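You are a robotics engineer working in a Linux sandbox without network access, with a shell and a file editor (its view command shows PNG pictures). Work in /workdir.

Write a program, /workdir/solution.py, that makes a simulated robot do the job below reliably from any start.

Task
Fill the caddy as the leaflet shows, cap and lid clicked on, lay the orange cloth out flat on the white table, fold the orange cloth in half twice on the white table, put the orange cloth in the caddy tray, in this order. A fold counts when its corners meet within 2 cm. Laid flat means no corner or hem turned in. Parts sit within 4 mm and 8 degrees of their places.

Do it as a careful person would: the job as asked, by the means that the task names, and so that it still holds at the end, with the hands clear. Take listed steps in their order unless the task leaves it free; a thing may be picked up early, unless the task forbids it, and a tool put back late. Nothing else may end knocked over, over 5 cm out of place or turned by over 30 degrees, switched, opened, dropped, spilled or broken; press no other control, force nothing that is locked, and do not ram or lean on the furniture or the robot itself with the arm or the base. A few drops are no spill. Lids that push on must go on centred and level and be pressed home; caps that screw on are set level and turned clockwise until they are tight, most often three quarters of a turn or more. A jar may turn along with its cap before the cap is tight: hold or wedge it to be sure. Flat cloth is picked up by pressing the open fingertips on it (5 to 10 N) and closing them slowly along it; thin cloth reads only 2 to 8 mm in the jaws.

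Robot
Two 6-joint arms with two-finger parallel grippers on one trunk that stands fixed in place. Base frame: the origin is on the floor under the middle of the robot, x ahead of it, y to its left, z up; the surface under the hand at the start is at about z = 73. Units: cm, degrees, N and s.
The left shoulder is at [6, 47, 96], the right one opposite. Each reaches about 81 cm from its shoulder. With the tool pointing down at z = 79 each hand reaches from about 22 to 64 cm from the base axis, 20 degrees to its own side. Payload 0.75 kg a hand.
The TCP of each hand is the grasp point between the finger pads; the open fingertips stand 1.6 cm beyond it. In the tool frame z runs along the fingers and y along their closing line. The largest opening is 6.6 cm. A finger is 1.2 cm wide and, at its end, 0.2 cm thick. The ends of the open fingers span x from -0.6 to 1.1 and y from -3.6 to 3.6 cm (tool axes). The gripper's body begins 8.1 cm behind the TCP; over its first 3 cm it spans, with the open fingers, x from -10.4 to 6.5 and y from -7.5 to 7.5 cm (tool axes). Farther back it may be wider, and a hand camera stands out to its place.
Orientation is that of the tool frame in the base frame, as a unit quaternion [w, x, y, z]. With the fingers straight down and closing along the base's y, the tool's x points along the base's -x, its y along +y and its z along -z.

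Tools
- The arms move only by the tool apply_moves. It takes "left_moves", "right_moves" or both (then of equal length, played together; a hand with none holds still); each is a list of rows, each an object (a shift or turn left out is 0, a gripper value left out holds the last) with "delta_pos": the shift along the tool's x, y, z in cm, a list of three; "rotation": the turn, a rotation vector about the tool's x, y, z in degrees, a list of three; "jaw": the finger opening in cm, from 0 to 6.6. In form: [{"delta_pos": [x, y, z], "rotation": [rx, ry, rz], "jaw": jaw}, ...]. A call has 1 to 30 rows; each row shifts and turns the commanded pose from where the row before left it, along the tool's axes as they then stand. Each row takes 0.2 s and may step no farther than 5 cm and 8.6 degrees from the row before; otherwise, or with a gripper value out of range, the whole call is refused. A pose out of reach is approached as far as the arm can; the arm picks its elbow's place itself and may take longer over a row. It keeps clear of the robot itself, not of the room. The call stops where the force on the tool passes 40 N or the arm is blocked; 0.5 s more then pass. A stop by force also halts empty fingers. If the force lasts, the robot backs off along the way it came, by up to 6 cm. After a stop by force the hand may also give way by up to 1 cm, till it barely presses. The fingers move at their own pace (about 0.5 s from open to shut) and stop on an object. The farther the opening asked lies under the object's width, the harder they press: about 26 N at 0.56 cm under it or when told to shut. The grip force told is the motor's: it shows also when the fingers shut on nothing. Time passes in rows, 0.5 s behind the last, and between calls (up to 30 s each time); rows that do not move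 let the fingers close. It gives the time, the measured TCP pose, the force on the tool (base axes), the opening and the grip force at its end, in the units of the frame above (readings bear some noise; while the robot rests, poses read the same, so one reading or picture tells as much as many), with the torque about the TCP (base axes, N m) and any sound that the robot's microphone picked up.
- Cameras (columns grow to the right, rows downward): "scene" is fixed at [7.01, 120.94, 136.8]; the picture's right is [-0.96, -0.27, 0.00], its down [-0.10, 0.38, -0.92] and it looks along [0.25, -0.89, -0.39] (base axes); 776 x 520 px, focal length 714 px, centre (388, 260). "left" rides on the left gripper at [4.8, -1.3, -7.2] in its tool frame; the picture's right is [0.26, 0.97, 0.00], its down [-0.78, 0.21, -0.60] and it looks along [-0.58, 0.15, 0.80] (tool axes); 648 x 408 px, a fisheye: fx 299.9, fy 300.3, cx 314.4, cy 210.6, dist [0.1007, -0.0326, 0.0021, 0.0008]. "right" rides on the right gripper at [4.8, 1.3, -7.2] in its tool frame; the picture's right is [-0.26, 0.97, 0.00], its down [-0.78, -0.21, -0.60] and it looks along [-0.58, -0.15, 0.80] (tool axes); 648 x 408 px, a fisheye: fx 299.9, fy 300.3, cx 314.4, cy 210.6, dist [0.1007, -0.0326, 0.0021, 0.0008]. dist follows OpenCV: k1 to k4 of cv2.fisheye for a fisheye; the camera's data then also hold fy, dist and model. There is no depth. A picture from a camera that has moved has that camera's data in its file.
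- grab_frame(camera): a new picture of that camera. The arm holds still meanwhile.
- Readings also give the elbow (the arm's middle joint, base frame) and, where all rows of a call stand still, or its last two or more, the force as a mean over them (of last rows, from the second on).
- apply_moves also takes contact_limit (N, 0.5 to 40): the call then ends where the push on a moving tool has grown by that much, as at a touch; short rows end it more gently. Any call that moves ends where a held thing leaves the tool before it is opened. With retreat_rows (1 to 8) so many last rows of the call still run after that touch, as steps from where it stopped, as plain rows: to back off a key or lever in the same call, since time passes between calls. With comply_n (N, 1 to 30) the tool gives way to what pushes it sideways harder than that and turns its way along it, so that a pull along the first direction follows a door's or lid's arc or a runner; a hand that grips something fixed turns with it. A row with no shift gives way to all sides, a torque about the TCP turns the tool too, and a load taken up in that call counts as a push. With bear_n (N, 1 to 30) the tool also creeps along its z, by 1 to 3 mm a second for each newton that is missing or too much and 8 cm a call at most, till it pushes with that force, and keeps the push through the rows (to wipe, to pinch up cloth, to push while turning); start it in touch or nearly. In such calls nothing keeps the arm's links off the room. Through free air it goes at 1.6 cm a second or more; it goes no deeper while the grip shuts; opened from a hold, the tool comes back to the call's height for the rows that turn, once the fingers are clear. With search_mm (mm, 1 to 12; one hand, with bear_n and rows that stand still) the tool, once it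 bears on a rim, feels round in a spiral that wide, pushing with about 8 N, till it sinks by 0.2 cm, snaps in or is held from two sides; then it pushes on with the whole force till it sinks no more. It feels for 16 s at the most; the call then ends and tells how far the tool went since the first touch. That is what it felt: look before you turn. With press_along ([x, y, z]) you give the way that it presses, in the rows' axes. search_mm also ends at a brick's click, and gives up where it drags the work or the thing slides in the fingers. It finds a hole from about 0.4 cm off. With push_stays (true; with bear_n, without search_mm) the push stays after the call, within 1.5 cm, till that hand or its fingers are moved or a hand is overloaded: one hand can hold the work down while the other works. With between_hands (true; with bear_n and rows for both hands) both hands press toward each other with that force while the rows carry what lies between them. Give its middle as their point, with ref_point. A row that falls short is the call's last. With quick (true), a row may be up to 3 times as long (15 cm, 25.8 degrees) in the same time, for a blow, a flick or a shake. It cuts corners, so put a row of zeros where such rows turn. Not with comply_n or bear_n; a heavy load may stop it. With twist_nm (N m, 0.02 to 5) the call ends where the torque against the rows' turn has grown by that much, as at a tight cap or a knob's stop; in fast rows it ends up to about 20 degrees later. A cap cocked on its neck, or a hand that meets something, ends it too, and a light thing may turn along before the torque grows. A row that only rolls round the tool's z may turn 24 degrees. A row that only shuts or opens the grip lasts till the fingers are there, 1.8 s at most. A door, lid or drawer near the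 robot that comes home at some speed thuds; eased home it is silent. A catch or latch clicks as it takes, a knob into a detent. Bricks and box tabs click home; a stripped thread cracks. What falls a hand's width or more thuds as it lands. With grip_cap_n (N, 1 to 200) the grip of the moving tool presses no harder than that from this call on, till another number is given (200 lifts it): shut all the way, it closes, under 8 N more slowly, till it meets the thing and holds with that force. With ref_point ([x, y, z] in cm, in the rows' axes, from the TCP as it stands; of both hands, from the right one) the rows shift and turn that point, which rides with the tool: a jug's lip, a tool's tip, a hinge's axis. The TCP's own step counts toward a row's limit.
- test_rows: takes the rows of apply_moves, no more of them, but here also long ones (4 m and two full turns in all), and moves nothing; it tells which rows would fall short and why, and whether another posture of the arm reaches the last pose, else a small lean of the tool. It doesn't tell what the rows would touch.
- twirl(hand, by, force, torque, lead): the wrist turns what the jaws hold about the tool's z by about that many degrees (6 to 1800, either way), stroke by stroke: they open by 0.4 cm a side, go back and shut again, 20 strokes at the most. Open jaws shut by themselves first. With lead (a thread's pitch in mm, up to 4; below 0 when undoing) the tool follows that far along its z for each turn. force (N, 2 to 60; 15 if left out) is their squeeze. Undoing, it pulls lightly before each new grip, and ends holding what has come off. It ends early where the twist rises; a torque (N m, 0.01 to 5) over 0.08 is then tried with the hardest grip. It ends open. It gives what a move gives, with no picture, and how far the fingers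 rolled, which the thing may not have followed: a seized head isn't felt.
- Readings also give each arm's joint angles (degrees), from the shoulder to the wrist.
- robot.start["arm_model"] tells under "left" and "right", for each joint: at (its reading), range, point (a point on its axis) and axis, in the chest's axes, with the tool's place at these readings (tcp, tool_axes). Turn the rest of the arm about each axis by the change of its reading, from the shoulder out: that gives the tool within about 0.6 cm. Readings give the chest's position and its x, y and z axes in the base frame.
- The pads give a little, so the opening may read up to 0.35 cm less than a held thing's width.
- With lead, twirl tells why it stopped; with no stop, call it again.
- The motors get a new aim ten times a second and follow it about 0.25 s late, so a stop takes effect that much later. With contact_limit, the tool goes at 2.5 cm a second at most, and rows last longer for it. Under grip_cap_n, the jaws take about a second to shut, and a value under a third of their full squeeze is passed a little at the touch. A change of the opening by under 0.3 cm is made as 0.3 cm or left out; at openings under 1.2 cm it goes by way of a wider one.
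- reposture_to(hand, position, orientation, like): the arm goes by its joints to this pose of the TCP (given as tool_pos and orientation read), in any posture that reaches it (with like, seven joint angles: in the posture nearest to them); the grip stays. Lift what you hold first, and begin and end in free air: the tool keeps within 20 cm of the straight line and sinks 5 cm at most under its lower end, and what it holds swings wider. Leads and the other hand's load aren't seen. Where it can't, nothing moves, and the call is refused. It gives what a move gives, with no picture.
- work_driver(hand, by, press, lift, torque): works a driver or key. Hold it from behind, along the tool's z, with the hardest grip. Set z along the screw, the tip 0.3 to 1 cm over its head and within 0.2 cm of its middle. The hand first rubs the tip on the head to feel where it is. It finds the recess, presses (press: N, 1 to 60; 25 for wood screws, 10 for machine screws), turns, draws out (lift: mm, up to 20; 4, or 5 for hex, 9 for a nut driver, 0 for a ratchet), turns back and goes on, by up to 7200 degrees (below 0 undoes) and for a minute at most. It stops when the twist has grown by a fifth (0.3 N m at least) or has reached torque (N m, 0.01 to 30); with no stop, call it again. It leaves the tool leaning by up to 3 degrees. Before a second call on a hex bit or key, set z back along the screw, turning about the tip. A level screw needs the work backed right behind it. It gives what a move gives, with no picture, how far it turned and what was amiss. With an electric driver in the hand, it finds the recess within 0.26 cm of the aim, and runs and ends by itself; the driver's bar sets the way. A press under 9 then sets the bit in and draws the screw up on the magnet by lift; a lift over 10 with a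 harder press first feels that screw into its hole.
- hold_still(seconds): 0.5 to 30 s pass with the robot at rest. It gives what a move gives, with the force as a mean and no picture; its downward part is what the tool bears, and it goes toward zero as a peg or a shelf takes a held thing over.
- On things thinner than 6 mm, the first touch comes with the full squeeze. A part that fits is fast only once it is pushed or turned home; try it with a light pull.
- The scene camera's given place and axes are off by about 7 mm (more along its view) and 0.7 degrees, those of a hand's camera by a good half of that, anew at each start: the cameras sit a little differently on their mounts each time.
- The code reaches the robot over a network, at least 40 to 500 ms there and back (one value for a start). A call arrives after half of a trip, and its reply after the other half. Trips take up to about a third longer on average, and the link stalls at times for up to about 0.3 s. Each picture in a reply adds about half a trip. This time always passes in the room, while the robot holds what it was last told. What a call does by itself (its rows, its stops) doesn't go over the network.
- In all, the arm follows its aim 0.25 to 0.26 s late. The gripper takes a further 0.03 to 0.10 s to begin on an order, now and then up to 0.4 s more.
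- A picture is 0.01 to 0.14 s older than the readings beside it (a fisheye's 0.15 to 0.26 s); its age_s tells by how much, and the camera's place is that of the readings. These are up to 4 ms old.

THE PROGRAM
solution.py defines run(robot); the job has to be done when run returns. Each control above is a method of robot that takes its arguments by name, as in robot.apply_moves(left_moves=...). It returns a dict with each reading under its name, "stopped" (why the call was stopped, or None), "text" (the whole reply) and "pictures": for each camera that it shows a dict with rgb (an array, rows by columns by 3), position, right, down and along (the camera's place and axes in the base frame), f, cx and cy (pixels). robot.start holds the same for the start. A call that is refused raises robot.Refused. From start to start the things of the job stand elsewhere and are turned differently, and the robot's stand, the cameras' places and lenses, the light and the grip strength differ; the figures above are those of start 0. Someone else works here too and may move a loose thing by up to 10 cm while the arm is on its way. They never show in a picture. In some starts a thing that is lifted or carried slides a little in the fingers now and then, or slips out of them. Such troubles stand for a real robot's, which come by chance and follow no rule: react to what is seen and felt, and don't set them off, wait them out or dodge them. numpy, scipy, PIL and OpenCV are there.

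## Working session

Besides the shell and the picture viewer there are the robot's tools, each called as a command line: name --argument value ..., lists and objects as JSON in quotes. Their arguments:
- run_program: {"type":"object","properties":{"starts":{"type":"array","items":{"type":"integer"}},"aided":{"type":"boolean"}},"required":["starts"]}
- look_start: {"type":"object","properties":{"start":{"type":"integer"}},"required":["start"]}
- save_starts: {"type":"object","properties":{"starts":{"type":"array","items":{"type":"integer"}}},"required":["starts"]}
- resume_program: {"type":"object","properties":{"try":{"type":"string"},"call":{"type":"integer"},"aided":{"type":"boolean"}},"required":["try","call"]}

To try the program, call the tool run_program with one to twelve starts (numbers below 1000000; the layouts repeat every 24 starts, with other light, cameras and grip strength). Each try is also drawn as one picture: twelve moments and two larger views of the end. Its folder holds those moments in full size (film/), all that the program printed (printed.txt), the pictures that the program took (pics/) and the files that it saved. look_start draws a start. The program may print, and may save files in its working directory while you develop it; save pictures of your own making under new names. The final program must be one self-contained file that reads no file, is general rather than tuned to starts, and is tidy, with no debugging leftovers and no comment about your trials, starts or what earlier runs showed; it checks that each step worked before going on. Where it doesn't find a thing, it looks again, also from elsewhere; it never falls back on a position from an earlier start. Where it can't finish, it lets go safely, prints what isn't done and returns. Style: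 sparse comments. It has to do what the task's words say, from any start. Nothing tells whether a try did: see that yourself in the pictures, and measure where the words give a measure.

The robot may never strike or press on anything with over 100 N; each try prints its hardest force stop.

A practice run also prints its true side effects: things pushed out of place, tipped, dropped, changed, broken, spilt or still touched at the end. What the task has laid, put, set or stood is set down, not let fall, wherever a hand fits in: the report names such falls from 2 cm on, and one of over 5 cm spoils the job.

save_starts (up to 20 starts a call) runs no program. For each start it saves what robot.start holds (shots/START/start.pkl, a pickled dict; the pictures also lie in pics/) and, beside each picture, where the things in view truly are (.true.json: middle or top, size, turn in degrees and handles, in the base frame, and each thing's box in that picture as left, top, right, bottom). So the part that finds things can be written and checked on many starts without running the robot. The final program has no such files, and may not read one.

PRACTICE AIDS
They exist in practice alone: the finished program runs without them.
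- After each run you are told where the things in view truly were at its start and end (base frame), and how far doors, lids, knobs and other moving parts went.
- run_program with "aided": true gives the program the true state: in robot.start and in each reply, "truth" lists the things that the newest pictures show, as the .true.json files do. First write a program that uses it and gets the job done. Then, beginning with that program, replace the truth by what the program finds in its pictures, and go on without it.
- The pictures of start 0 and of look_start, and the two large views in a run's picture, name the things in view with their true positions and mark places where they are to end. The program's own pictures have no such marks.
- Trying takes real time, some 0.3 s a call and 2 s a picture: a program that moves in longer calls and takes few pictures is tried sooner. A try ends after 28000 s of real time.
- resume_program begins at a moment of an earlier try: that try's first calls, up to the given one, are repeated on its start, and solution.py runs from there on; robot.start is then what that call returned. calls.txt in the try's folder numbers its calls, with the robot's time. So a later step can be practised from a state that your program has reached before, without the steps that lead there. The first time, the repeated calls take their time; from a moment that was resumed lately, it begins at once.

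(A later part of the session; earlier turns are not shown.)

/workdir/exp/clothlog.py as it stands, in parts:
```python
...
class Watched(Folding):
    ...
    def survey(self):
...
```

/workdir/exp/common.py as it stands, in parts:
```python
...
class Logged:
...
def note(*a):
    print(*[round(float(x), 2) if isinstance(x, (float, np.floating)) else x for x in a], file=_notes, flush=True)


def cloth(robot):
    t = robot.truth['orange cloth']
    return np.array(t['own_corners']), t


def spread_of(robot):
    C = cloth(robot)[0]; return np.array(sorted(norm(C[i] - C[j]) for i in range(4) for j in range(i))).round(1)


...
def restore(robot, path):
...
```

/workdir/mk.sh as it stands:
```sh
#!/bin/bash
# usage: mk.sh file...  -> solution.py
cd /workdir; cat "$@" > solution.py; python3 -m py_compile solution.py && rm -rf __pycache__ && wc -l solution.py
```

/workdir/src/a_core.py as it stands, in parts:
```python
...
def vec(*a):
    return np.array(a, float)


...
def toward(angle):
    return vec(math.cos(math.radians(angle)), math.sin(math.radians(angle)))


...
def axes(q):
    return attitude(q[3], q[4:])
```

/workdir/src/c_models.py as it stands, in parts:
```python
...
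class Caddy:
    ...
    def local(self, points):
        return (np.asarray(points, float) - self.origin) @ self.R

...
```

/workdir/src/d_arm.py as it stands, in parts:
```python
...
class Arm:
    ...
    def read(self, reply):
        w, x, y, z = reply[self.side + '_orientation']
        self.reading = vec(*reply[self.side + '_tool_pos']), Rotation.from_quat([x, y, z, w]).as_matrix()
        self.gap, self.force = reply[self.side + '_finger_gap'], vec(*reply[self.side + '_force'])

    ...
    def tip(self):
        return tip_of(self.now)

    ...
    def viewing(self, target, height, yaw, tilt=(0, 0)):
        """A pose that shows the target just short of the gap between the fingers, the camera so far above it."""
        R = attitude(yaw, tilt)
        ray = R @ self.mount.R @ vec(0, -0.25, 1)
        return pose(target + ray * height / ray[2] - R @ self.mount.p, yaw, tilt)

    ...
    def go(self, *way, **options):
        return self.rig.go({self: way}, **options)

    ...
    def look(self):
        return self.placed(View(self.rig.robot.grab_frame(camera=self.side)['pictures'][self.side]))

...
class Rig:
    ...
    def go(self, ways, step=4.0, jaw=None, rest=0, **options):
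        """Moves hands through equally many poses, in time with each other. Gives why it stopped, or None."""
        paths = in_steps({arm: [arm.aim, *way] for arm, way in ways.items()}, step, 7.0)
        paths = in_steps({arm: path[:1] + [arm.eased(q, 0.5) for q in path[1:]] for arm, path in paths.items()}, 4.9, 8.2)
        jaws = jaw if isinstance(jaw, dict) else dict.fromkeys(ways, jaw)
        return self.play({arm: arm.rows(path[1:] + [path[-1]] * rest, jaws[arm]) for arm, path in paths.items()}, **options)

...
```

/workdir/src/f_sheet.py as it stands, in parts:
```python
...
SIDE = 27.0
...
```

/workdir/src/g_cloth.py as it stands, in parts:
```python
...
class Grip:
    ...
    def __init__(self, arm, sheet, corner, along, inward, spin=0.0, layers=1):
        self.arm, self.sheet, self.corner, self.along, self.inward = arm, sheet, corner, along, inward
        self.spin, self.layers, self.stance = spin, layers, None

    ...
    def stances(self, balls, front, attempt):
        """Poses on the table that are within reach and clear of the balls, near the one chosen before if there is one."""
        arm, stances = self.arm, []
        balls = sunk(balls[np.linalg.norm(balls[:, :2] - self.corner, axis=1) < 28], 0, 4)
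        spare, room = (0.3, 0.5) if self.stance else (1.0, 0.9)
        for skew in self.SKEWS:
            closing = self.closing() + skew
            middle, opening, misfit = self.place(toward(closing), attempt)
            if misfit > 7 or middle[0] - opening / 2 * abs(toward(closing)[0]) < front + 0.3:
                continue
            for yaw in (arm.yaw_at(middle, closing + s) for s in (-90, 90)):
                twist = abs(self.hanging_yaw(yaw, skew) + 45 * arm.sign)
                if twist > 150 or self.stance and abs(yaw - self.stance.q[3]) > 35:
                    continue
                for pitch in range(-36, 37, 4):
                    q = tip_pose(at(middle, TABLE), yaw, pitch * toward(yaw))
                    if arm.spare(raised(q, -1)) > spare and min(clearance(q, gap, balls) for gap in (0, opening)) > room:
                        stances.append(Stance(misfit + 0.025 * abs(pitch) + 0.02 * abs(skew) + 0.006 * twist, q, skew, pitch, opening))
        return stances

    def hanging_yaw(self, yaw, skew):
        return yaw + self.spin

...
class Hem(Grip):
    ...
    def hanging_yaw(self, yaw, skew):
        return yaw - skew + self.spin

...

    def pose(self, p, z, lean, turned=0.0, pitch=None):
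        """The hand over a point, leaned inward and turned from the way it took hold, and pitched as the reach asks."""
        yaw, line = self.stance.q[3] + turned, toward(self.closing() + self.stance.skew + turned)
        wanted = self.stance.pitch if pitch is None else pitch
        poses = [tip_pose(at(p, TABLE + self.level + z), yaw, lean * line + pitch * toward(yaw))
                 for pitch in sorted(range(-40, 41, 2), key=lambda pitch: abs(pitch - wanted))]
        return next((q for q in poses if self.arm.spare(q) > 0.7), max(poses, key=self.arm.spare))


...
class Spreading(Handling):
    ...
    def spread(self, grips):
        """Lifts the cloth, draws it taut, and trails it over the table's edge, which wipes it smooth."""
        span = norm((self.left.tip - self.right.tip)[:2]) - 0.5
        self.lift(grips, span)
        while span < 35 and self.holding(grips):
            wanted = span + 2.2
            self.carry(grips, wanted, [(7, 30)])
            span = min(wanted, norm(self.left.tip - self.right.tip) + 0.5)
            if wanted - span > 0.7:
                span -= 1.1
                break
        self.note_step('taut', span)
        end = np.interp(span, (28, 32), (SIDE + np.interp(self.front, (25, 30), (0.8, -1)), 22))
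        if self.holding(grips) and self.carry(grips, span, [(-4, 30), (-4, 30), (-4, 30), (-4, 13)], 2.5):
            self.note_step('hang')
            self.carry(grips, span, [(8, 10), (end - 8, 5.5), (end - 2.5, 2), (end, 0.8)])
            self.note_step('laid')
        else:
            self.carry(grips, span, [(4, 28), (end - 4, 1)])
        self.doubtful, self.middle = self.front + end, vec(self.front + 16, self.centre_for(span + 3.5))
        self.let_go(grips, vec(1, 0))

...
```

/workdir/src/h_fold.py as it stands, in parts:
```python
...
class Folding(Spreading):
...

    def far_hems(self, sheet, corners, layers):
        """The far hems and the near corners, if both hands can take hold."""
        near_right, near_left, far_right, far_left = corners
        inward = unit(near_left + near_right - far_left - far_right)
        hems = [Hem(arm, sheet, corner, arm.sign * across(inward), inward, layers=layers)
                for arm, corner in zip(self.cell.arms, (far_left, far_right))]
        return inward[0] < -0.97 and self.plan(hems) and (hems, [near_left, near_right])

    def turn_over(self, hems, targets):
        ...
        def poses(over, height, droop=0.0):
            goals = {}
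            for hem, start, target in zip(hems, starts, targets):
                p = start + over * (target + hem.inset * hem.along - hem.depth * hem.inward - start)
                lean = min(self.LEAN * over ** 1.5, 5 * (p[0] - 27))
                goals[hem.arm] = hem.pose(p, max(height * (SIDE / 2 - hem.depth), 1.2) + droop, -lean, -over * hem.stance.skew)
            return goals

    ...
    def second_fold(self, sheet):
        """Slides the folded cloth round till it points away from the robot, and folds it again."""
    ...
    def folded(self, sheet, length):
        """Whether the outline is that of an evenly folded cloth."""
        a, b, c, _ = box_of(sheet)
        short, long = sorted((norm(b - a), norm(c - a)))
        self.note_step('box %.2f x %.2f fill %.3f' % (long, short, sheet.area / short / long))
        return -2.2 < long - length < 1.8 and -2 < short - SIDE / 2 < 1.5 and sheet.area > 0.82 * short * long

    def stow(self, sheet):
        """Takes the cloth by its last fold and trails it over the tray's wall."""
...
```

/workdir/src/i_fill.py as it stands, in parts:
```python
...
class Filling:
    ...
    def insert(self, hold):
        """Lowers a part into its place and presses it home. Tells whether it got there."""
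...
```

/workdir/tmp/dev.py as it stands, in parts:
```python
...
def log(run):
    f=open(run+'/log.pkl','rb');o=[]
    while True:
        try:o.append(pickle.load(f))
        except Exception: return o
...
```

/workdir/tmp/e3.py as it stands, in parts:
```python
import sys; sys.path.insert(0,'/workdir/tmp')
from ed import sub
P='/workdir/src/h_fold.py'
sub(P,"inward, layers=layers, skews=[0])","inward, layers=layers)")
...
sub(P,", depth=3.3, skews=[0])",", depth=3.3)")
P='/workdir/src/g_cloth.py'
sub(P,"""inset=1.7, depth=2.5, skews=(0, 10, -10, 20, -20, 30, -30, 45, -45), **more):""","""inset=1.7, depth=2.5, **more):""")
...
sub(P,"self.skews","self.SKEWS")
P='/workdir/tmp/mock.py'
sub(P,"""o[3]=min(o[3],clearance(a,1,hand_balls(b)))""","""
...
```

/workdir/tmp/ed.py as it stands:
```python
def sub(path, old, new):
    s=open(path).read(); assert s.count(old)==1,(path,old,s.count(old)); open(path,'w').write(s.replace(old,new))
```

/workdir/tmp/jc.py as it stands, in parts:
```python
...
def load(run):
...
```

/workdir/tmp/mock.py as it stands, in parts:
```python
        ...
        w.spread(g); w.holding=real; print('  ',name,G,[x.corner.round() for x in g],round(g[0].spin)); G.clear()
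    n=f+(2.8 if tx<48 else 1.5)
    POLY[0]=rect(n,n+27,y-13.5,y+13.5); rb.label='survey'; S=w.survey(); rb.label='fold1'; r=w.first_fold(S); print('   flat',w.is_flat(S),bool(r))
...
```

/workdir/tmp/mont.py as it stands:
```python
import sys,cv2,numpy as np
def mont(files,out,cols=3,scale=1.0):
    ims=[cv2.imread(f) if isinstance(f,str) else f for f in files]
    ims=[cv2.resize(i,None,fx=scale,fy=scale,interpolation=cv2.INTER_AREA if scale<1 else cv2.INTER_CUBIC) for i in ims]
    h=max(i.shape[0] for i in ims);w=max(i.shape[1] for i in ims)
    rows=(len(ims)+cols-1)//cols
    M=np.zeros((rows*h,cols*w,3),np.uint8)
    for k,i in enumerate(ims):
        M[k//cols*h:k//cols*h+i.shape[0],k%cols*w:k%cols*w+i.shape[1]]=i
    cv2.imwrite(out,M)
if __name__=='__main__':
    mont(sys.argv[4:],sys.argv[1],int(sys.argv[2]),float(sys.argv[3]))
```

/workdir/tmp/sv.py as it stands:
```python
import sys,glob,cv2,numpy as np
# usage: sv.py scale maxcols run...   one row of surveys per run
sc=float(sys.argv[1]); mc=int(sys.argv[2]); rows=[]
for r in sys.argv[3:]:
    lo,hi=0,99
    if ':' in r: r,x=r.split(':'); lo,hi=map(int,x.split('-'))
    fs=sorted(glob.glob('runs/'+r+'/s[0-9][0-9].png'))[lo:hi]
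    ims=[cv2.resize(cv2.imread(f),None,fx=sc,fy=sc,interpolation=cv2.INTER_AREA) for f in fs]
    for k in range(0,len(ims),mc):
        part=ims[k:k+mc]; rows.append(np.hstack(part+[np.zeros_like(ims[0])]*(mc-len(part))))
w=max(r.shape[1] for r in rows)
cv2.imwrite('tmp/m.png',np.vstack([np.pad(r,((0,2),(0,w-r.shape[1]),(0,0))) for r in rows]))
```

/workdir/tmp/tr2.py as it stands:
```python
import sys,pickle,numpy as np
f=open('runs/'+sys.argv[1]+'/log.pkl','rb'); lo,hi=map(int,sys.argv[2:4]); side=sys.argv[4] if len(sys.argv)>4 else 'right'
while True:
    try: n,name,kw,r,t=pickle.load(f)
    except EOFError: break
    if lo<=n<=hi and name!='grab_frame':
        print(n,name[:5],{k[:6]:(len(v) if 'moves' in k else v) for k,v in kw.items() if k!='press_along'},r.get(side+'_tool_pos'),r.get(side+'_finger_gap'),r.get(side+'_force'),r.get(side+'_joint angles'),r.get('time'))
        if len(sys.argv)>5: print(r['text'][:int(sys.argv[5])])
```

```bash
cd /workdir; cat > tmp/e4.py <<'EOF'
import sys; sys.path.insert(0,'/workdir/tmp')
from ed import sub
P='/workdir/src/h_fold.py'
sub(P,"""    def far_hems(self, sheet, corners, layers):
        \"\"\"The far hems and the near corners, if both hands can take hold.\"\"\"""","""    def far_hems(self, sheet, corners, layers):
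        \"\"\"The far hems and the near corners, if both hands can take hold. Close together, they stand back to back.\"\"\"""")
sub(P,"""        return inward[0] < -0.97 and""","""        for hem in hems if layers > 1 else ():
            hem.facing = 90 * hem.arm.sign
        return inward[0] < -0.97 and""")
sub(P,"""-lean, -over * hem.stance.skew)""","""-lean, -over * hem.stance.skew, pitch)""")
sub(P,"""                goals[hem.arm] = hem.pose(""","""                pitch = hem.stance.pitch + min(1, 2 * over) * (hem.apart() - hem.stance.pitch)
                goals[hem.arm] = hem.pose(""")
P='/workdir/src/g_cloth.py'
sub(P,"self.spin, self.layers, self.stance = spin, layers, None","self.spin, self.layers, self.stance, self.facing = spin, layers, None, -45 * arm.sign")
sub(P,"twist = abs(self.hanging_yaw(yaw, skew) + 45 * arm.sign)","twist = abs(self.hanging_yaw(yaw, skew) - self.facing)")
sub(P,"""    def pose(self, p, z, lean, turned=0.0, pitch=None):""","""    def apart(self):
        \"\"\"The pitch that leans the hand away from the other one.\"\"\"
        return -self.arm.sign * np.sign(toward(self.stance.q[3])[1]) * (14 if self.layers > 1 else 9)

    def pose(self, p, z, lean, turned=0.0, pitch=None):""")
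sub(P,"(SIDE + np.interp(self.front, (25, 30), (0.8, -1)), 22))","(SIDE - 0.6, 22))")
P='/workdir/tmp/mock.py'
sub(P,"n=f+(2.8 if tx<48 else 1.5)","n=f+1.6")
EOF
python tmp/e4.py; python tmp/mock.py 0 v | cut -c1-400 | head -60
```

```text
tray 45.3 -20 y 9.5
   flat True True
    slide [40.  3.] 0 -90
      HIT fold2 30 [36.  9. 85. 90. 16. -1.] [ 35.  -3.  85. -93.  16.   3.] -1.3
      HIT fold2 30 [35.  8. 84. 90. 17.  5.] [ 35.  -3.  84. -92.  17.  -2.] -2.8
      HIT fold2 30 [34.  8. 83. 90. 18. 11.] [ 34.  -2.  83. -92.  18.  -7.] -4.5
      HIT fold2 30 [33.  8. 83. 90. 19. 18.] [ 33.  -2.  83. -92.  18. -12.] -4.5
      HIT fold2 30 [32.  8. 82. 90. 20. 24.] [ 32.  -2.  82. -91.  19. -17.] -4.5
      HIT fold2 30 [32.  8. 82. 90. 20. 24.] [ 32.  -2.  82. -91.  19. -17.] -4.5
      HIT fold2 31 [32.  8. 82. 90. 20. 24.] [ 32.  -2.  82. -91.  20. -16.] -4.5
      HIT fold2 31 [32.  8. 81. 90. 19. 18.] [ 32.  -2.  81. -91.  19. -11.] -4.5
      HIT fold2 31 [31.  8. 80. 90. 18. 12.] [ 31.  -2.  81. -91.  18.  -6.] -4.5
      HIT fold2 31 [31.  9. 79. 90. 18.  5.] [ 31.  -2.  80. -91.  17.  -1.] -2.8
      HIT fold2 31 [31.  9. 78. 90. 17. -1.] [ 30.  -2.  79. -91.  16.   4.] -1.6
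    True True
    True True ['Hl y-89 s0 p0', 'Hr y80 s-10 p24', 'Hl y90 s0 p-8', 'Hr y-99 s-10 p-24', 'Hr y90 s0 p8']
    {'': [6.1, 9.0, 1.2, 9.0], 'survey': [1.1, 3.5, 17.3, 2.3], 'fold1': [1.0, 0.5, 24.1, 1.7], 'slide': [3.8, 6.2, 12.3, 9.0], 'fold2': [0.3, 0.1, 38.4, -4.5], 'stow': [0.8, 3.7, 28.7, 9.0]} 417 2
tray 45.3 -25 y 5.5
   flat True True
    slide [40.  0.] 0 -90
      HIT fold2 29 [36.  6. 85. 90. 16. -3.] [ 35.  -5.  85. -93.  16.   1.] -1.5
      HIT fold2 29 [35.  5. 84. 90. 17.  2.] [ 35.  -5.  84. -92.  17.  -5.] -2.8
      HIT fold2 29 [34.  5. 83. 90. 18.  7.] [ 34.  -5.  83. -92.  18. -11.] -4.5
      HIT fold2 29 [33.  5. 83. 90. 19. 13.] [ 33.  -5.  83. -92.  18. -17.] -4.5
      HIT fold2 29 [32.  5. 82. 90. 20. 18.] [ 32.  -5.  82. -92.  19. -23.] -4.5
      HIT fold2 29 [32.  5. 82. 90. 20. 18.] [ 32.  -5.  82. -92.  19. -23.] -4.5
      HIT fold2 30 [32.  5. 82. 90. 20. 18.] [ 32.  -4.  82. -91.  20. -22.] -4.5
      HIT fold2 30 [32.  5. 81. 90. 19. 19.] [ 32.  -4.  81. -91.  19. -16.] -4.5
      HIT fold2 30 [31.  5. 80. 90. 18. 20.] [ 31.  -5.  80. -91.  18. -10.] -4.5
      HIT fold2 30 [31.  5. 79. 90. 18. 20.] [ 31.  -5.  80. -91.  17.  -4.] -4.5
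      HIT fold2 30 [31.  5. 79. 90. 17. 21.] [ 30.  -5.  79. -91.  16.   2.] -4.5
      HIT fold2 30 [30.  5. 78. 90. 16. 22.] [ 30.  -5.  78. -90.  16.   8.] -4.5
      HIT fold2 30 [30.  5. 77. 90. 15. 22.] [ 30.  -5.  77. -90.  15.  14.] -4.1
      HIT fold2 31 [30.  5. 77. 90. 15. 22.] [ 30.  -5.  77. -90.  15.  14.] -4.1
      HIT fold2 31 [30.  5. 77. 90. 15. 16.] [ 29.  -5.  77. -90.  14.  14.] -2.8
      HIT fold2 31 [29.  5. 77. 90. 14. 10.] [ 29.  -5.  77. -90.  13.  14.] -2.1
      HIT fold2 31 [29.  5. 76. 90. 13.  4.] [ 29.  -6.  77. -90.  12.  14.] -0.8
    True True
    True True ['Hl y-89 s0 p0', 'Hr y90 s0 p16', 'Hl y90 s0 p-20', 'Hr y-100 s-10 p-16', 'Hr y90 s0 p0']
    {'': [6.1, 9.0, 1.2, 9.0], 'survey': [2.6, 3.6, 17.7, 3.4], 'fold1': [0.8, 0.4, 21.2, 2.6], 'slide': [5.0, 6.2, 12.3, 9.0], 'fold2': [0.4, 0.1, 29.5, -4.5], 'stow': [0.8, 3.7, 28.7, 9.0]} 409 2
tray 45.3 -40 y 5.5
   flat True True
    slide [40.  0.] 0 -90
      HIT fold2 29 [35.  6. 85. 90. 16. -1.] [ 35.  -5.  85. -90.  16.   1.] -2.1
      HIT fold2 29 [34.  5. 84. 90. 17.  5.] [ 34.  -5.  84. -90.  17.  -5.] -3.9
      HIT fold2 29 [33.  5. 83. 90. 18. 12.] [ 33.  -5.  83. -90.  18. -12.] -4.5
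      HIT fold2 29 [32.  5. 82. 90. 20. 18.] [ 32.  -5.  82. -90.  20. -18.] -4.5
      HIT fold2 29 [32.  5. 82. 90. 20. 18.] [ 32.  -5.  82. -90.  20. -18.] -4.5
      HIT fold2 30 [32.  5. 82. 90. 20. 18.] [ 32.  -4.  82. -90.  20. -18.] -4.5
      HIT fold2 30 [32.  5. 81. 90. 19. 19.] [ 32.  -5.  81. -90.  19. -11.] -4.5
      HIT fold2 30 [31.  5. 80. 90. 18. 20.] [ 31.  -5.  80. -90.  18.  -5.] -4.5
      HIT fold2 30 [31.  5. 79. 90. 17. 21.] [ 31.  -5.  79. -90.  17.   2.] -4.5
      HIT fold2 30 [30.  5. 78. 90. 16. 22.] [ 30.  -5.  78. -90.  16.   8.] -4.5
      HIT fold2 30 [30.  5. 77. 90. 15. 22.] [ 30.  -5.  77. -90.  15.  14.] -4.1
      HIT fold2 31 [30.  5. 77. 90. 15. 22.] [ 30.  -5.  78. -90.  15.  14.] -4.1
      HIT fold2 31 [30.  5. 77. 90. 15. 16.] [ 29.  -5.  77. -90.  14.  14.] -2.8
      HIT fold2 31 [29.  5. 77. 90. 14. 10.] [ 29.  -5.  77. -90.  13.  14.] -2.1
      HIT fold2 31 [29.  5. 76. 90. 13.  4.] [ 29.  -6.  77. -90.  12.  14.] -0.8
    True True
    True True ['Hl y-89 s0 p0', 'Hr y90 s0 p16', 'Hl y90 s0 p-20', 'Hr y-90 s0 p-20', 'Hr y90 s0 p0']
```

```bash
cd /workdir; cat > tmp/e5.py <<'EOF'
import sys; sys.path.insert(0,'/workdir/tmp')
from ed import sub
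P='/workdir/src/h_fold.py'
sub(P,"""-lean, -over * hem.stance.skew, pitch)""","""-lean, turned, pitch)""")
sub(P,"""                pitch = hem.stance.pitch + min(1, 2 * over) * (hem.apart() - hem.stance.pitch)
""","""                turned, pitch = (0, hem.stance.pitch) + min(1, 1.5 * over) * (hem.landing() - (0, hem.stance.pitch))
""")
P='/workdir/src/g_cloth.py'
sub(P,"""    def apart(self):
        \"\"\"The pitch that leans the hand away from the other one.\"\"\"
        return -self.arm.sign * np.sign(toward(self.stance.q[3])[1]) * (14 if self.layers > 1 else 9)
""","""    def landing(self):
        \"\"\"The turn and the pitch that keep the hand within its wrist's range and off the other one, near the robot.\"\"\"
        outward = self.arm.sign * self.stance.q[3] > 0
        return vec(-self.stance.skew - 18 * self.arm.sign, -15) if outward else vec(-self.stance.skew, 9)
""")
EOF
python tmp/e5.py; python tmp/mock.py 0 v | cut -c1-400 | head -60
```

```text
tray 45.3 -20 y 9.5
   flat True True
    slide [40.  3.] 0 -90
    True True
    True True ['Hl y-89 s0 p0', 'Hr y80 s-10 p24', 'Hl y90 s0 p-8', 'Hr y-99 s-10 p-24', 'Hr y90 s0 p8']
    {'': [6.1, 9.0, 1.2, 9.0], 'survey': [1.1, 3.6, 18.9, 2.3], 'fold1': [1.0, 0.5, 24.1, 1.8], 'slide': [3.8, 6.2, 12.3, 9.0], 'fold2': [0.6, 0.9, 38.4, 3.6], 'stow': [0.8, 3.8, 28.7, 9.0]} 410 2
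tray 45.3 -25 y 5.5
   flat True True
    slide [40.  0.] 0 -90
    True True
    True True ['Hl y-89 s0 p0', 'Hr y90 s0 p16', 'Hl y90 s0 p-20', 'Hr y-100 s-10 p-16', 'Hr y90 s0 p0']
    {'': [6.1, 9.0, 1.2, 9.0], 'survey': [3.1, 3.6, 19.2, 3.4], 'fold1': [0.8, 0.4, 21.2, 2.6], 'slide': [5.0, 6.2, 12.3, 9.0], 'fold2': [0.8, 1.1, 25.6, 3.9], 'stow': [0.9, 4.0, 28.7, 9.0]} 400 2
tray 45.3 -40 y 5.5
   flat True True
    slide [40.  0.] 0 -90
    True True
    True True ['Hl y-89 s0 p0', 'Hr y90 s0 p16', 'Hl y90 s0 p-20', 'Hr y-90 s0 p-20', 'Hr y90 s0 p0']
    {'': [6.1, 9.0, 1.2, 9.0], 'survey': [0.8, 3.6, 19.1, 3.4], 'fold1': [0.8, 0.4, 21.2, 2.6], 'slide': [5.0, 6.2, 12.3, 9.0], 'fold2': [0.8, 1.0, 25.6, 3.8], 'stow': [0.9, 3.9, 28.7, 9.0]} 409 2
tray 50.3 -25 y 5.5
   flat True True
    slide [44.3  0. ] 0 -90
    True True
    True True ['Hl y-89 s0 p4', 'Hr y70 s-20 p24', 'Hl y100 s10 p-32', 'Hr y-110 s-20 p-24', 'Hr y89 s0 p8']
    {'': [6.1, 9.0, 1.2, 9.0], 'survey': [-0.1, 3.8, 49.2, 2.7], 'fold1': [0.6, 0.7, 26.7, 2.1], 'slide': [2.3, 9.0, 12.6, 9.0], 'fold2': [-1.7, -0.8, 43.6, 3.1], 'stow': [0.9, 4.3, 28.7, 9.0]} 408 2
tray 50.3 -30 y 5.5
   flat True True
    slide [44.3  0. ] 0 -90
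    True True
    True True ['Hl y-89 s0 p4', 'Hr y70 s-20 p24', 'Hl y100 s10 p-32', 'Hr y-110 s-20 p-24', 'Hr y89 s0 p8']
    {'': [6.1, 9.0, 1.2, 9.0], 'survey': [-0.1, 3.8, 49.2, 2.7], 'fold1': [0.6, 1.5, 28.0, 2.1], 'slide': [2.3, 9.0, 12.6, 9.0], 'fold2': [-1.7, 1.2, 43.6, 3.1], 'stow': [0.9, 4.3, 28.7, 9.0]} 411 2
```

```bash
cd /workdir; cat > exp/h1.py <<'EOF'


def resumed(robot, path):
    c, st = restore(robot, path)
    w = Watched(c); vars(w).update(st['work']); w.im = None
    return c, w


def run(robot):
    robot = Logged(robot)
    try:
        c, w = resumed(robot, '/workdir/runs/033_start16/state258.pkl'); w.PICS = ('down', 'stow'); w.LIMIT = 99
        sheet = w.survey()
        if w.folded(sheet, SIDE):
            w.second_fold(sheet)
            sheet = w.survey()
            w.folded(sheet, SIDE / 2)
            w.stow(sheet)
            c.right.go(c.right.viewing(c.caddy.origin, 30, 0), jaw=6.6, rest=1); c.right.look()
            note('END', c.caddy.local(cloth(robot)[0]).ravel(), spread_of(robot))
    except Exception:
        import traceback; note(traceback.format_exc())
EOF
./mk.sh src/[a-i]_*.py exp/common.py exp/clothlog.py exp/h1.py
```

```text
2090 solution.py
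```

resume_program --try "033_start16" --call 258 --aided true

```text
start 16: the program ran to its end; ended at 563 s after 65 calls; force stops 0; side effects: none; picture: runs/034_start16/film.png
truly, at the start (base frame, cm): screen spray middle [39.3, -8.4, 77.8], turned 169.0 degrees; dust brush middle [29.3, -40.8, 79.1], turned -86.0 degrees; putty tin middle [28.6, -49.4, 74.8], turned 105.0 degrees; spray cap middle [35.4, -26.9, 74.5], turned -126.0 degrees; putty lid middle [33.4, -14.6, 73.6], turned 94.0 degrees; orange cloth middle [52.8, -12.6, 74.7], its own corners [[43.6, -7.6, 73.1], [46.2, -14.8, 73.1], [59.7, -20.9, 73.1], [50.9, -5.0, 73.1]], 25% lying open; white table top [56.8, 13.0, 73.0], turned -90.0 degrees; caddy tray top [45.3, -40.0, 73.6], turned -90.0 degrees; brush stand middle [29.3, -40.8, 74.2], turned -86.0 degrees; cleaning caddy middle [48.2, -40.0, 74.8], turned -90.0 degrees; leaflet middle [74.4, -22.7, 86.3], turned -92.0 degrees
truly, at the end (base frame, cm): screen spray middle [57.6, -34.0, 78.4], turned 63.0 degrees; dust brush middle [57.7, -40.0, 79.1], turned 19.0 degrees; putty tin middle [57.7, -45.8, 75.4], turned 2.0 degrees; spray cap middle [57.6, -34.0, 82.3], turned -179.0 degrees; putty lid middle [57.7, -45.8, 77.1], turned 120.0 degrees; orange cloth middle [34.4, -1.9, 73.6], its own corners [[27.7, 5.1, 73.1], [28.2, 4.6, 73.5], [29.7, 4.8, 74.4], [43.1, -5.1, 73.1]], 26% lying open; caddy tray top [45.3, -40.0, 73.6], turned -90.0 degrees; brush stand middle [29.4, -40.7, 74.2], turned -86.0 degrees; cleaning caddy middle [48.2, -40.0, 74.8], turned -90.0 degrees; green t-shirt middle [50.2, 34.1, 76.5], its own corners (two of the hem, then the upper outer ends) [[52.6, 28.1, 73.1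], [47.9, 33.2, 73.1], [51.2, 44.9, 73.1], [54.1, 36.6, 73.1]], the middle of its top edge [52.4, 35.7, 80.7], 17% lying open; folded green t-shirt middle [43.3, 66.2, 76.1], turned -89.0 degrees; folded green t-shirt middle [44.1, 66.7, 74.0], turned -91.0 degrees; leaflet middle [74.4, -22.7, 86.3], turned -92.0 degrees
```

```bash
cd /workdir; cat runs/034_start16/notes.txt; python tmp/sv.py 1.0 5 034_start16
```

```text
260 SURVEY 7 area 0.5 open 0.50 [ 24.5 -10.5  73.1  25.3  -9.9  73.8  29.1  15.7  73.4  29.2  16.2  73.2] [ 0.5  1.2 25.9 26.4 26.6 27.1] 
260    box 28.23 x 13.55 fill 0.961 | 
264    slide0 [33.2  2.5 73.2] [-9.4 10.5 -1.4] | 
265    slide1 [39.7 -1.4 73.3] [-89.5   0.6 -14.4] | 
268 SURVEY 8 area 0.5 open 0.50 [24.5  2.3 73.1 25.3  1.7 73.8 50.3  7.6 73.4 50.9  7.8 73.1] [ 0.7  1.2 25.7 26.3 26.3 27. ] 
268    box 27.80 x 13.67 fill 0.968 | 
272    slide0 [39.8 -1.4 73.2] [-77.8   2.9 -12.3] | 
273    slide1 [39.7 -1.5 73.2] [-89.8   0.5 -14.5] | 
276 SURVEY 9 area 0.5 open 0.50 [25.3  5.1 73.1 26.   4.4 73.9 51.6  6.2 73.4 52.2  6.3 73.1] [ 0.7  1.3 25.7 26.3 26.3 26.9] 
276    box 27.69 x 13.60 fill 0.972 | 
286   Hem l 0 corner [50.7  5.6] off [ 0.3 -0.8  0.3] yaw 93 skew 0 pitch -12 op 3.4 depth 0.68 inset 1.28 level 0.12 GAP 0.9
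286   Hem r 0 corner [53.8 -7.3] off [0.2 1.4 0.7] yaw -87 skew 0 pitch -16 op 3.4 depth 3.18 inset 2.07 level 0.51 GAP 0.29
288    land l target [26.7  5.2] seen (array([27. ,  4.3]), 91) L [35.1  4.  83.9] 0.79 R [37.4 -4.7 81.9] 0.18 | [26.9  4.4 73.1] [27.6  3.7 73.9] [35.6  5.3 84.8] [46.3 -5.6 73.1]
289    land r target [27.9 -7.4] seen (array([27.6, -8.9]), 87) L [35.1  4.  83.9] 0.79 R [37.4 -4.7 81.9] 0.18 | [26.9  4.4 73.1] [27.6  3.7 73.9] [35.6  5.3 84.8] [46.1 -5.7 73.1]
291    land l target [27.   4.3] seen (array([27.4,  4.2]), 60) L [31.5  2.9 80. ] 0.79 R [33.6 -5.9 78. ] 0.18 | [26.9  4.4 73.1] [27.5  3.7 73.9] [31.8  4.2 80.9] [45.3 -5.5 73.4]
292    land r target [27.6 -8.9] seen (array([27.6, -9.7]), 58) L [31.5  2.9 80. ] 0.79 R [33.6 -5.9 78. ] 0.18 | [26.9  4.4 73.1] [27.5  3.7 73.9] [31.8  4.2 80.9] [45.3 -5.5 73.4]
295    down [array([27.8,  3.1, 74.3]), array([30.7, -6.7, 74.7])] L [27.9  2.8 74.2] 0.22 R [30.3 -6.6 74. ] 0.18 | [26.5  4.6 73.1] [27.   4.  73.3] [28.1  3.9 74.8] [41.9 -6.4 73.1]
299 SURVEY 10 area 0.26 open 0.26 [26.   3.7 73.1 26.5  3.1 73.7 27.8  3.3 74.7 41.6 -6.9 73.1] [ 1.   1.7  2.4 17.2 18.1 18.9] 
299    box 15.16 x 13.90 fill 0.895 | 
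309   Hem r 0 corner [41.8 -6.9] off [0.1 1.2 0.6] yaw 95 skew 0 pitch 0 op 2.6 depth 2.96 inset 7.78 level 0.23 GAP 0.46
310 STOP stopped in row 5 (right hand): the held thing left the tool; the commanded pose is now the
311    stow up R [40.1  0.7 76.1] 0.00 | [27.7  5.1 73.1] [28.2  4.6 73.5] [29.7  4.8 74.4] [43.1 -5.1 73.1]
313    stow R [ 46.3 -20.2  79.8] 0.00 | [27.7  5.1 73.1] [28.2  4.6 73.5] [29.7  4.8 74.4] [43.1 -5.1 73.1]
315    stow R [ 46.5 -31.   79.3] 0.00 | [27.7  5.1 73.1] [28.2  4.6 73.5] [29.7  4.8 74.4] [43.1 -5.1 73.1]
317    stow R [ 46.7 -39.   78.9] 0.00 | [27.7  5.1 73.1] [28.2  4.6 73.5] [29.7  4.8 74.4] [43.1 -5.1 73.1]
319    stow R [ 46.1 -44.1  75.4] 0.00 | [27.7  5.1 73.1] [28.2  4.6 73.5] [29.7  4.8 74.4] [43.1 -5.1 73.1]
END [-18.08  45.64   0.1  -17.58  45.14   0.5  -16.08  45.35   1.4   -2.66  35.46   0.1 ] [ 0.8  1.8  2.4 16.7 17.8 18.5]
```

View /workdir/tmp/m.png

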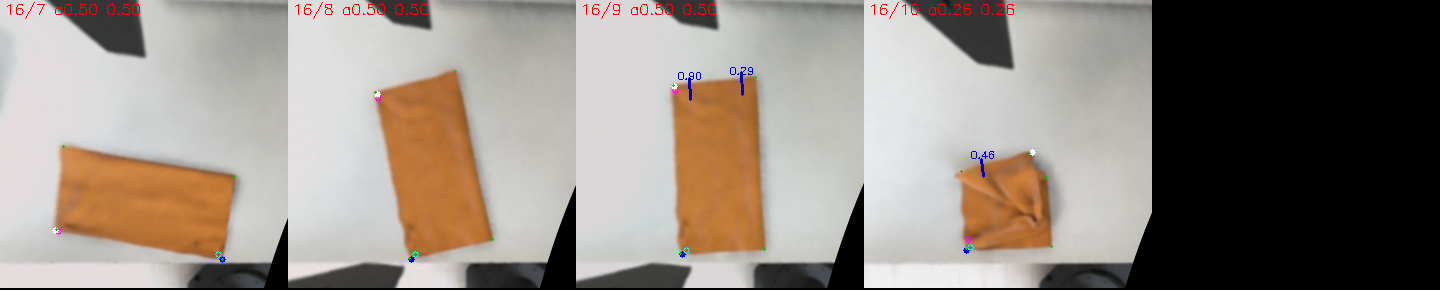

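```bash
cd /workdir; python tmp/mr.py 3 0.8 - 034_start16:277-292; python tmp/tr2.py 034_start16 1 3 left | cut -c1-200; python - <<'EOF'
import pickle
f=open('/workdir/runs/034_start16/log.pkl','rb')
while True:
    try: n,name,kw,r,t=pickle.load(f)
    except EOFError: break
    if 277<=n<=287: print(n,name[:5],{k[:6]:(len(v) if 'moves' in k else v) for k,v in kw.items() if k!='press_along'},*[(r.get(s+'_tool_pos'),r.get(s+'_finger_gap'),r.get(s+'_force')) for s in ('left','right')],round(t))
print(t)
EOF
```

```text
277 apply {'left_m': 29, 'right_': 29} ([52.01, 5.32, 80.73], 4.47, [1.0, -2.2, 1.6]) ([52.37, -5.61, 81.8], 4.51, [2.6, 1.4, 1.1]) 83
278 grab_ {'camera': 'left'} (None, None, None) (None, None, None) 85
279 grab_ {'camera': 'right'} (None, None, None) (None, None, None) 86
280 apply {'left_m': 2, 'right_': 2} ([51.4, 5.2, 76.34], 3.37, [-7.5, 6.0, 1.2]) ([52.17, -6.5, 77.71], 3.41, [-7.4, -4.6, 1.2]) 88
281 apply {'left_m': 6, 'right_': 6} ([51.53, 5.03, 74.66], 3.39, [-3.4, 3.0, 7.5]) ([51.89, -6.33, 76.11], 3.41, [-3.3, -2.1, 0.9]) 92
282 apply {'left_m': 4, 'bear_n': 14} ([51.82, 4.71, 74.71], 3.41, [-5.8, 6.0, 15.3]) ([51.85, -6.29, 76.0], 3.41, [-7.6, -5.2, 1.5]) 98
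283 apply {'right_': 4, 'bear_n': 14} ([51.85, 4.67, 74.71], 3.39, [-5.1, 5.6, 14.2]) ([52.27, -5.93, 75.0], 3.37, [-5.3, -3.5, 8.0]) 103
284 grab_ {'camera': 'left'} (None, None, None) (None, None, None) 104
285 grab_ {'camera': 'right'} (None, None, None) (None, None, None) 107
286 apply {'left_m': 10, 'right_': 10, 'bear_n': 14.0} ([51.8, 4.18, 74.72], 0.9, [-6.3, 3.5, 15.1]) ([52.74, -5.15, 74.95], 0.29, [2.1, 0.3, 15.5]) 146
287 apply {'left_m': 15, 'right_': 15} ([34.84, 4.54, 85.31], 0.79, [3.6, -5.7, -1.0]) ([37.31, -5.52, 83.18], 0.18, [2.9, 4.7, -0.9]) 162
392.2155168056488
```

View /workdir/tmp/m.png

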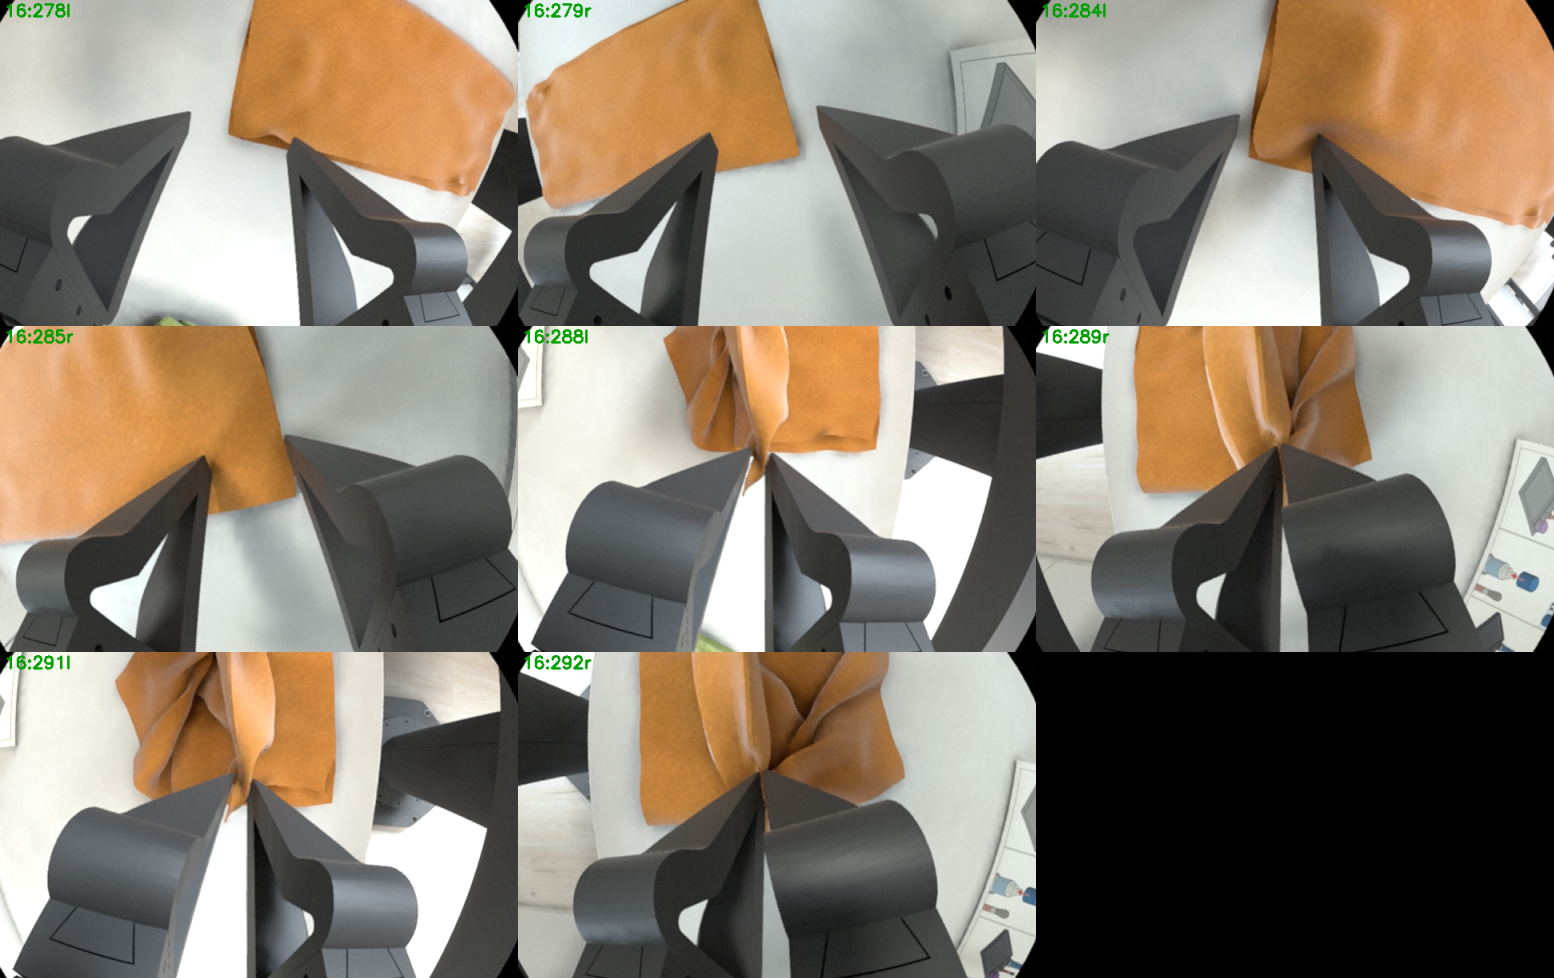

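```bash
cd /workdir; cat > tmp/fh.py <<'EOF'
from dev import *
# fh.py run state lo hi : fingertip heights by the calibrated readings
def arms_of(path):
    st=pickle.load(open(path,'rb')); A={}
    for s in ('left','right'):
        a=object.__new__(Arm); vars(a).update(st['arms'][s]); A[s]=a
    return A
def ends(a):
    q=a.now; R=axes(q)
    return q,[q[:3]+R@vec(x,s*a.gap/2,1.66) for s in (-1,1) for x in (-0.16,0.83)]
if __name__=='__main__':
    run='runs/'+sys.argv[1]; A=arms_of(sorted(glob.glob(run+'/state*.pkl'))[0]); lo,hi=map(int,sys.argv[2:4])
    for n,name,kw,r,t in log(run):
        if lo<=n<=hi and 'left_tool_pos' in r:
            for s,a in A.items():
                if s+'_moves' in kw and (len(sys.argv)<5 or 'bear_n' in kw):
                    a.read(r); q,E=ends(a); R=axes(q); y=R[:,1]
                    print(n,s[0],'bear' if 'bear_n' in kw else '    ','gap %.2f'%a.gap,'tip',a.tip.round(2),'yaw %.0f'%q[3],'ydir',y[:2].round(1),'y rises %.1f'%np.degrees(np.arcsin(y[2])),'pitch %.1f'%np.degrees(np.arcsin(R[2,0])),'F',a.force.round(),'T',r[s+'_ft_torque'])
EOF
python tmp/fh.py 034_start16 280 287;  python tmp/fh.py 034_start16 305 309; echo; python tmp/fh.py 033_start16 231 290 b; cat exp/scoop.py
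```

```text
280 l      gap 3.37 tip [51.29  4.94 74.96] yaw 93 ydir [-1. -0.] y rises 3.0 pitch 12.2 F [-8.  6.  1.] T [0.0, -0.02, -0.06]
280 r      gap 3.41 tip [52.13 -5.93 76.41] yaw -87 ydir [1.  0.1] y rises -2.6 pitch 16.9 F [-7. -5.  1.] T [0.02, -0.02, -0.01]
281 l      gap 3.39 tip [51.48  4.75 73.27] yaw 93 ydir [-1.  -0.1] y rises 1.7 pitch 12.9 F [-3.  3.  8.] T [-0.04, 0.17, -0.02]
281 r      gap 3.41 tip [51.83 -5.73 74.81] yaw -87 ydir [1.  0.1] y rises -3.1 pitch 17.5 F [-3. -2.  1.] T [0.0, 0.07, -0.01]
282 l bear gap 3.41 tip [51.8   4.41 73.32] yaw 93 ydir [-1.  -0.1] y rises 0.8 pitch 13.6 F [-6.  6. 15.] T [0.02, 0.31, -0.02]
283 r bear gap 3.37 tip [52.23 -5.32 73.71] yaw -87 ydir [1.  0.1] y rises -2.3 pitch 17.8 F [-5. -4.  8.] T [-0.05, -0.06, -0.04]
286 l bear gap 0.90 tip [51.79  3.86 73.34] yaw 93 ydir [-1.  -0.1] y rises 0.5 pitch 14.3 F [-6.  4. 15.] T [-0.06, 0.12, -0.01]
286 r bear gap 0.29 tip [52.73 -4.49 73.67] yaw -86 ydir [1.  0.1] y rises -0.7 pitch 19.4 F [ 2.  0. 16.] T [-0.03, 0.08, 0.0]
287 l      gap 0.79 tip [35.1   4.02 83.87] yaw 75 ydir [-1.   0.2] y rises -12.7 pitch 15.7 F [ 4. -6. -1.] T [0.02, 0.09, 0.06]
287 r      gap 0.18 tip [37.45 -4.72 81.9 ] yaw -70 ydir [0.9 0.3] y rises 13.1 pitch 16.4 F [ 3.  5. -1.] T [0.01, 0.1, -0.03]
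305 r      gap 2.60 tip [39.25 -0.7  75.57] yaw 95 ydir [-1.  -0.1] y rises 2.0 pitch 0.3 F [-4. -6.  0.] T [-0.02, -0.04, 0.02]
306 r      gap 2.60 tip [38.96 -0.   73.89] yaw 95 ydir [-1.  -0.1] y rises 1.3 pitch 0.8 F [-5. -8.  1.] T [0.07, 0.03, 0.04]
307 r bear gap 2.64 tip [39.39  0.73 73.63] yaw 95 ydir [-1.  -0.1] y rises 0.3 pitch -0.6 F [-2. -3. 13.] T [-0.16, 0.22, 0.02]
309 r bear gap 0.46 tip [39.19  1.1  73.64] yaw 96 ydir [-1.  -0.1] y rises 0.2 pitch -1.0 F [-5. -7. 16.] T [-0.07, 0.08, 0.02]

235 l bear gap 3.12 tip [52.81 14.88 73.08] yaw -91 ydir [ 1. -0.] y rises -2.5 pitch 1.0 F [-16.  11.  18.] T [0.02, -0.18, 0.1]
237 l bear gap 0.26 tip [53.63 14.44 73.11] yaw -91 ydir [ 1. -0.] y rises -0.7 pitch 0.0 F [-2.  2. 14.] T [0.15, 0.08, 0.01]
241 r bear gap 3.19 tip [52.52 -8.07 73.48] yaw 88 ydir [-1.  0.] y rises 2.1 pitch -10.4 F [-9. -8. 14.] T [-0.32, 0.0, -0.2]
243 r bear gap 0.20 tip [53.41 -7.47 73.56] yaw 89 ydir [-1.  0.] y rises 0.5 pitch -12.3 F [ 2.  1. 16.] T [-0.19, 0.11, 0.04]
264 l bear gap 3.76 tip [ 29.46 -10.07  73.03] yaw -20 ydir [0.3 0.9] y rises 2.2 pitch -14.5 F [-5. 12. 11.] T [0.06, 0.21, -0.16]
266 l bear gap 0.22 tip [ 30.07 -11.29  73.06] yaw -20 ydir [0.3 0.9] y rises 0.2 pitch -17.0 F [ 1. -3. 15.] T [0.19, 0.14, -0.05]
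287 r bear gap 4.07 tip [35.18  8.18 73.84] yaw 3 ydir [-0.1  1. ] y rises 2.3 pitch -23.9 F [-2. -6. 13.] T [0.16, 0.08, 0.06]
289 r bear gap 0.84 tip [35.16  9.27 73.87] yaw 3 ydir [-0.1  1. ] y rises 4.2 pitch -24.7 F [ 1.  4. 15.] T [0.04, 0.07, -0.01]

def scoop_pose(p, way, yaw, lean, opening):
    rad = math.radians(lean)
    return tip_pose(at(p, TABLE) + opening / 2 * at(math.cos(rad) * way, math.sin(rad)), yaw, lean * way)


def lower_tip(arm):
    return min((arm.tip + s * arm.gap / 2 * arm.R[:, 1] for s in (-1, 1)), key=lambda p: p[2])


def scoop(c, arm, p, way, yaw, lean=25, depth=0.8, opening=3.5, sink=1.0, pics=True):
    q = scoop_pose(p - 1.6 * way, way, yaw, lean, opening)
    arm.go(raised(q, max(8, min(14, arm.aim[2] - q[2]))), raised(q, 4), raised(q, 0.8), jaw=opening, step=4.8)
    arm.press(5, rest=6)
    finger = lower_tip(arm)
    sheet = Sheet([arm.look()], level=finger[2] + 0.15)
    s = np.arange(0, 6, 0.1); inside = sheet.depth(finger[:2] + s[:, None] * way) > 0
    far = s[inside.argmax()] if inside.any() else 1.6
    lag = (arm.aim - arm.now)[:2] @ way
    arm.go(arm.aim + np.r_[(far + depth + 0.7 - lag) * way, 0.15, 0, 0, 0], step=0.5, rest=1)
    if pics: arm.look()
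    tell(c, 'SCOOP %s lean %d op %.1f z %.2f far %.1f slid %.1f dz %.2f F %s' % (arm.side[0], lean, opening, finger[2], far, (lower_tip(arm) - finger)[:2] @ way, (lower_tip(arm) - finger)[2], arm.force.round()))
    n = int(opening / 0.6) + 1; drop = sink * opening / 2 * math.sin(math.radians(lean))
    rows = arm.rows([raised(arm.aim, -drop * (k + 1) / n) for k in range(n)] + [raised(arm.aim, -drop)] * 2)
    c.play({arm: [dict(r, jaw=float(max(0, opening * (1 - (k + 1) / n)))) for k, r in enumerate(rows)]})
    if pics: arm.look()
    tell(c, '   shut')
    return arm.now


def unscoop(c, ways):
    c.go({arm: [arm.aim] for arm in ways}, jaw=1.3, rest=1)
    c.go({arm: [arm.aim + np.r_[-2.5 * way, 0.3, 0, 0, 0], arm.aim + np.r_[-3.5 * way, 3, 0, 0, 0], arm.aim + np.r_[-3.5 * way, 8, 0, 0, 0]] for arm, way in ways.items()}, step=1.5)
```

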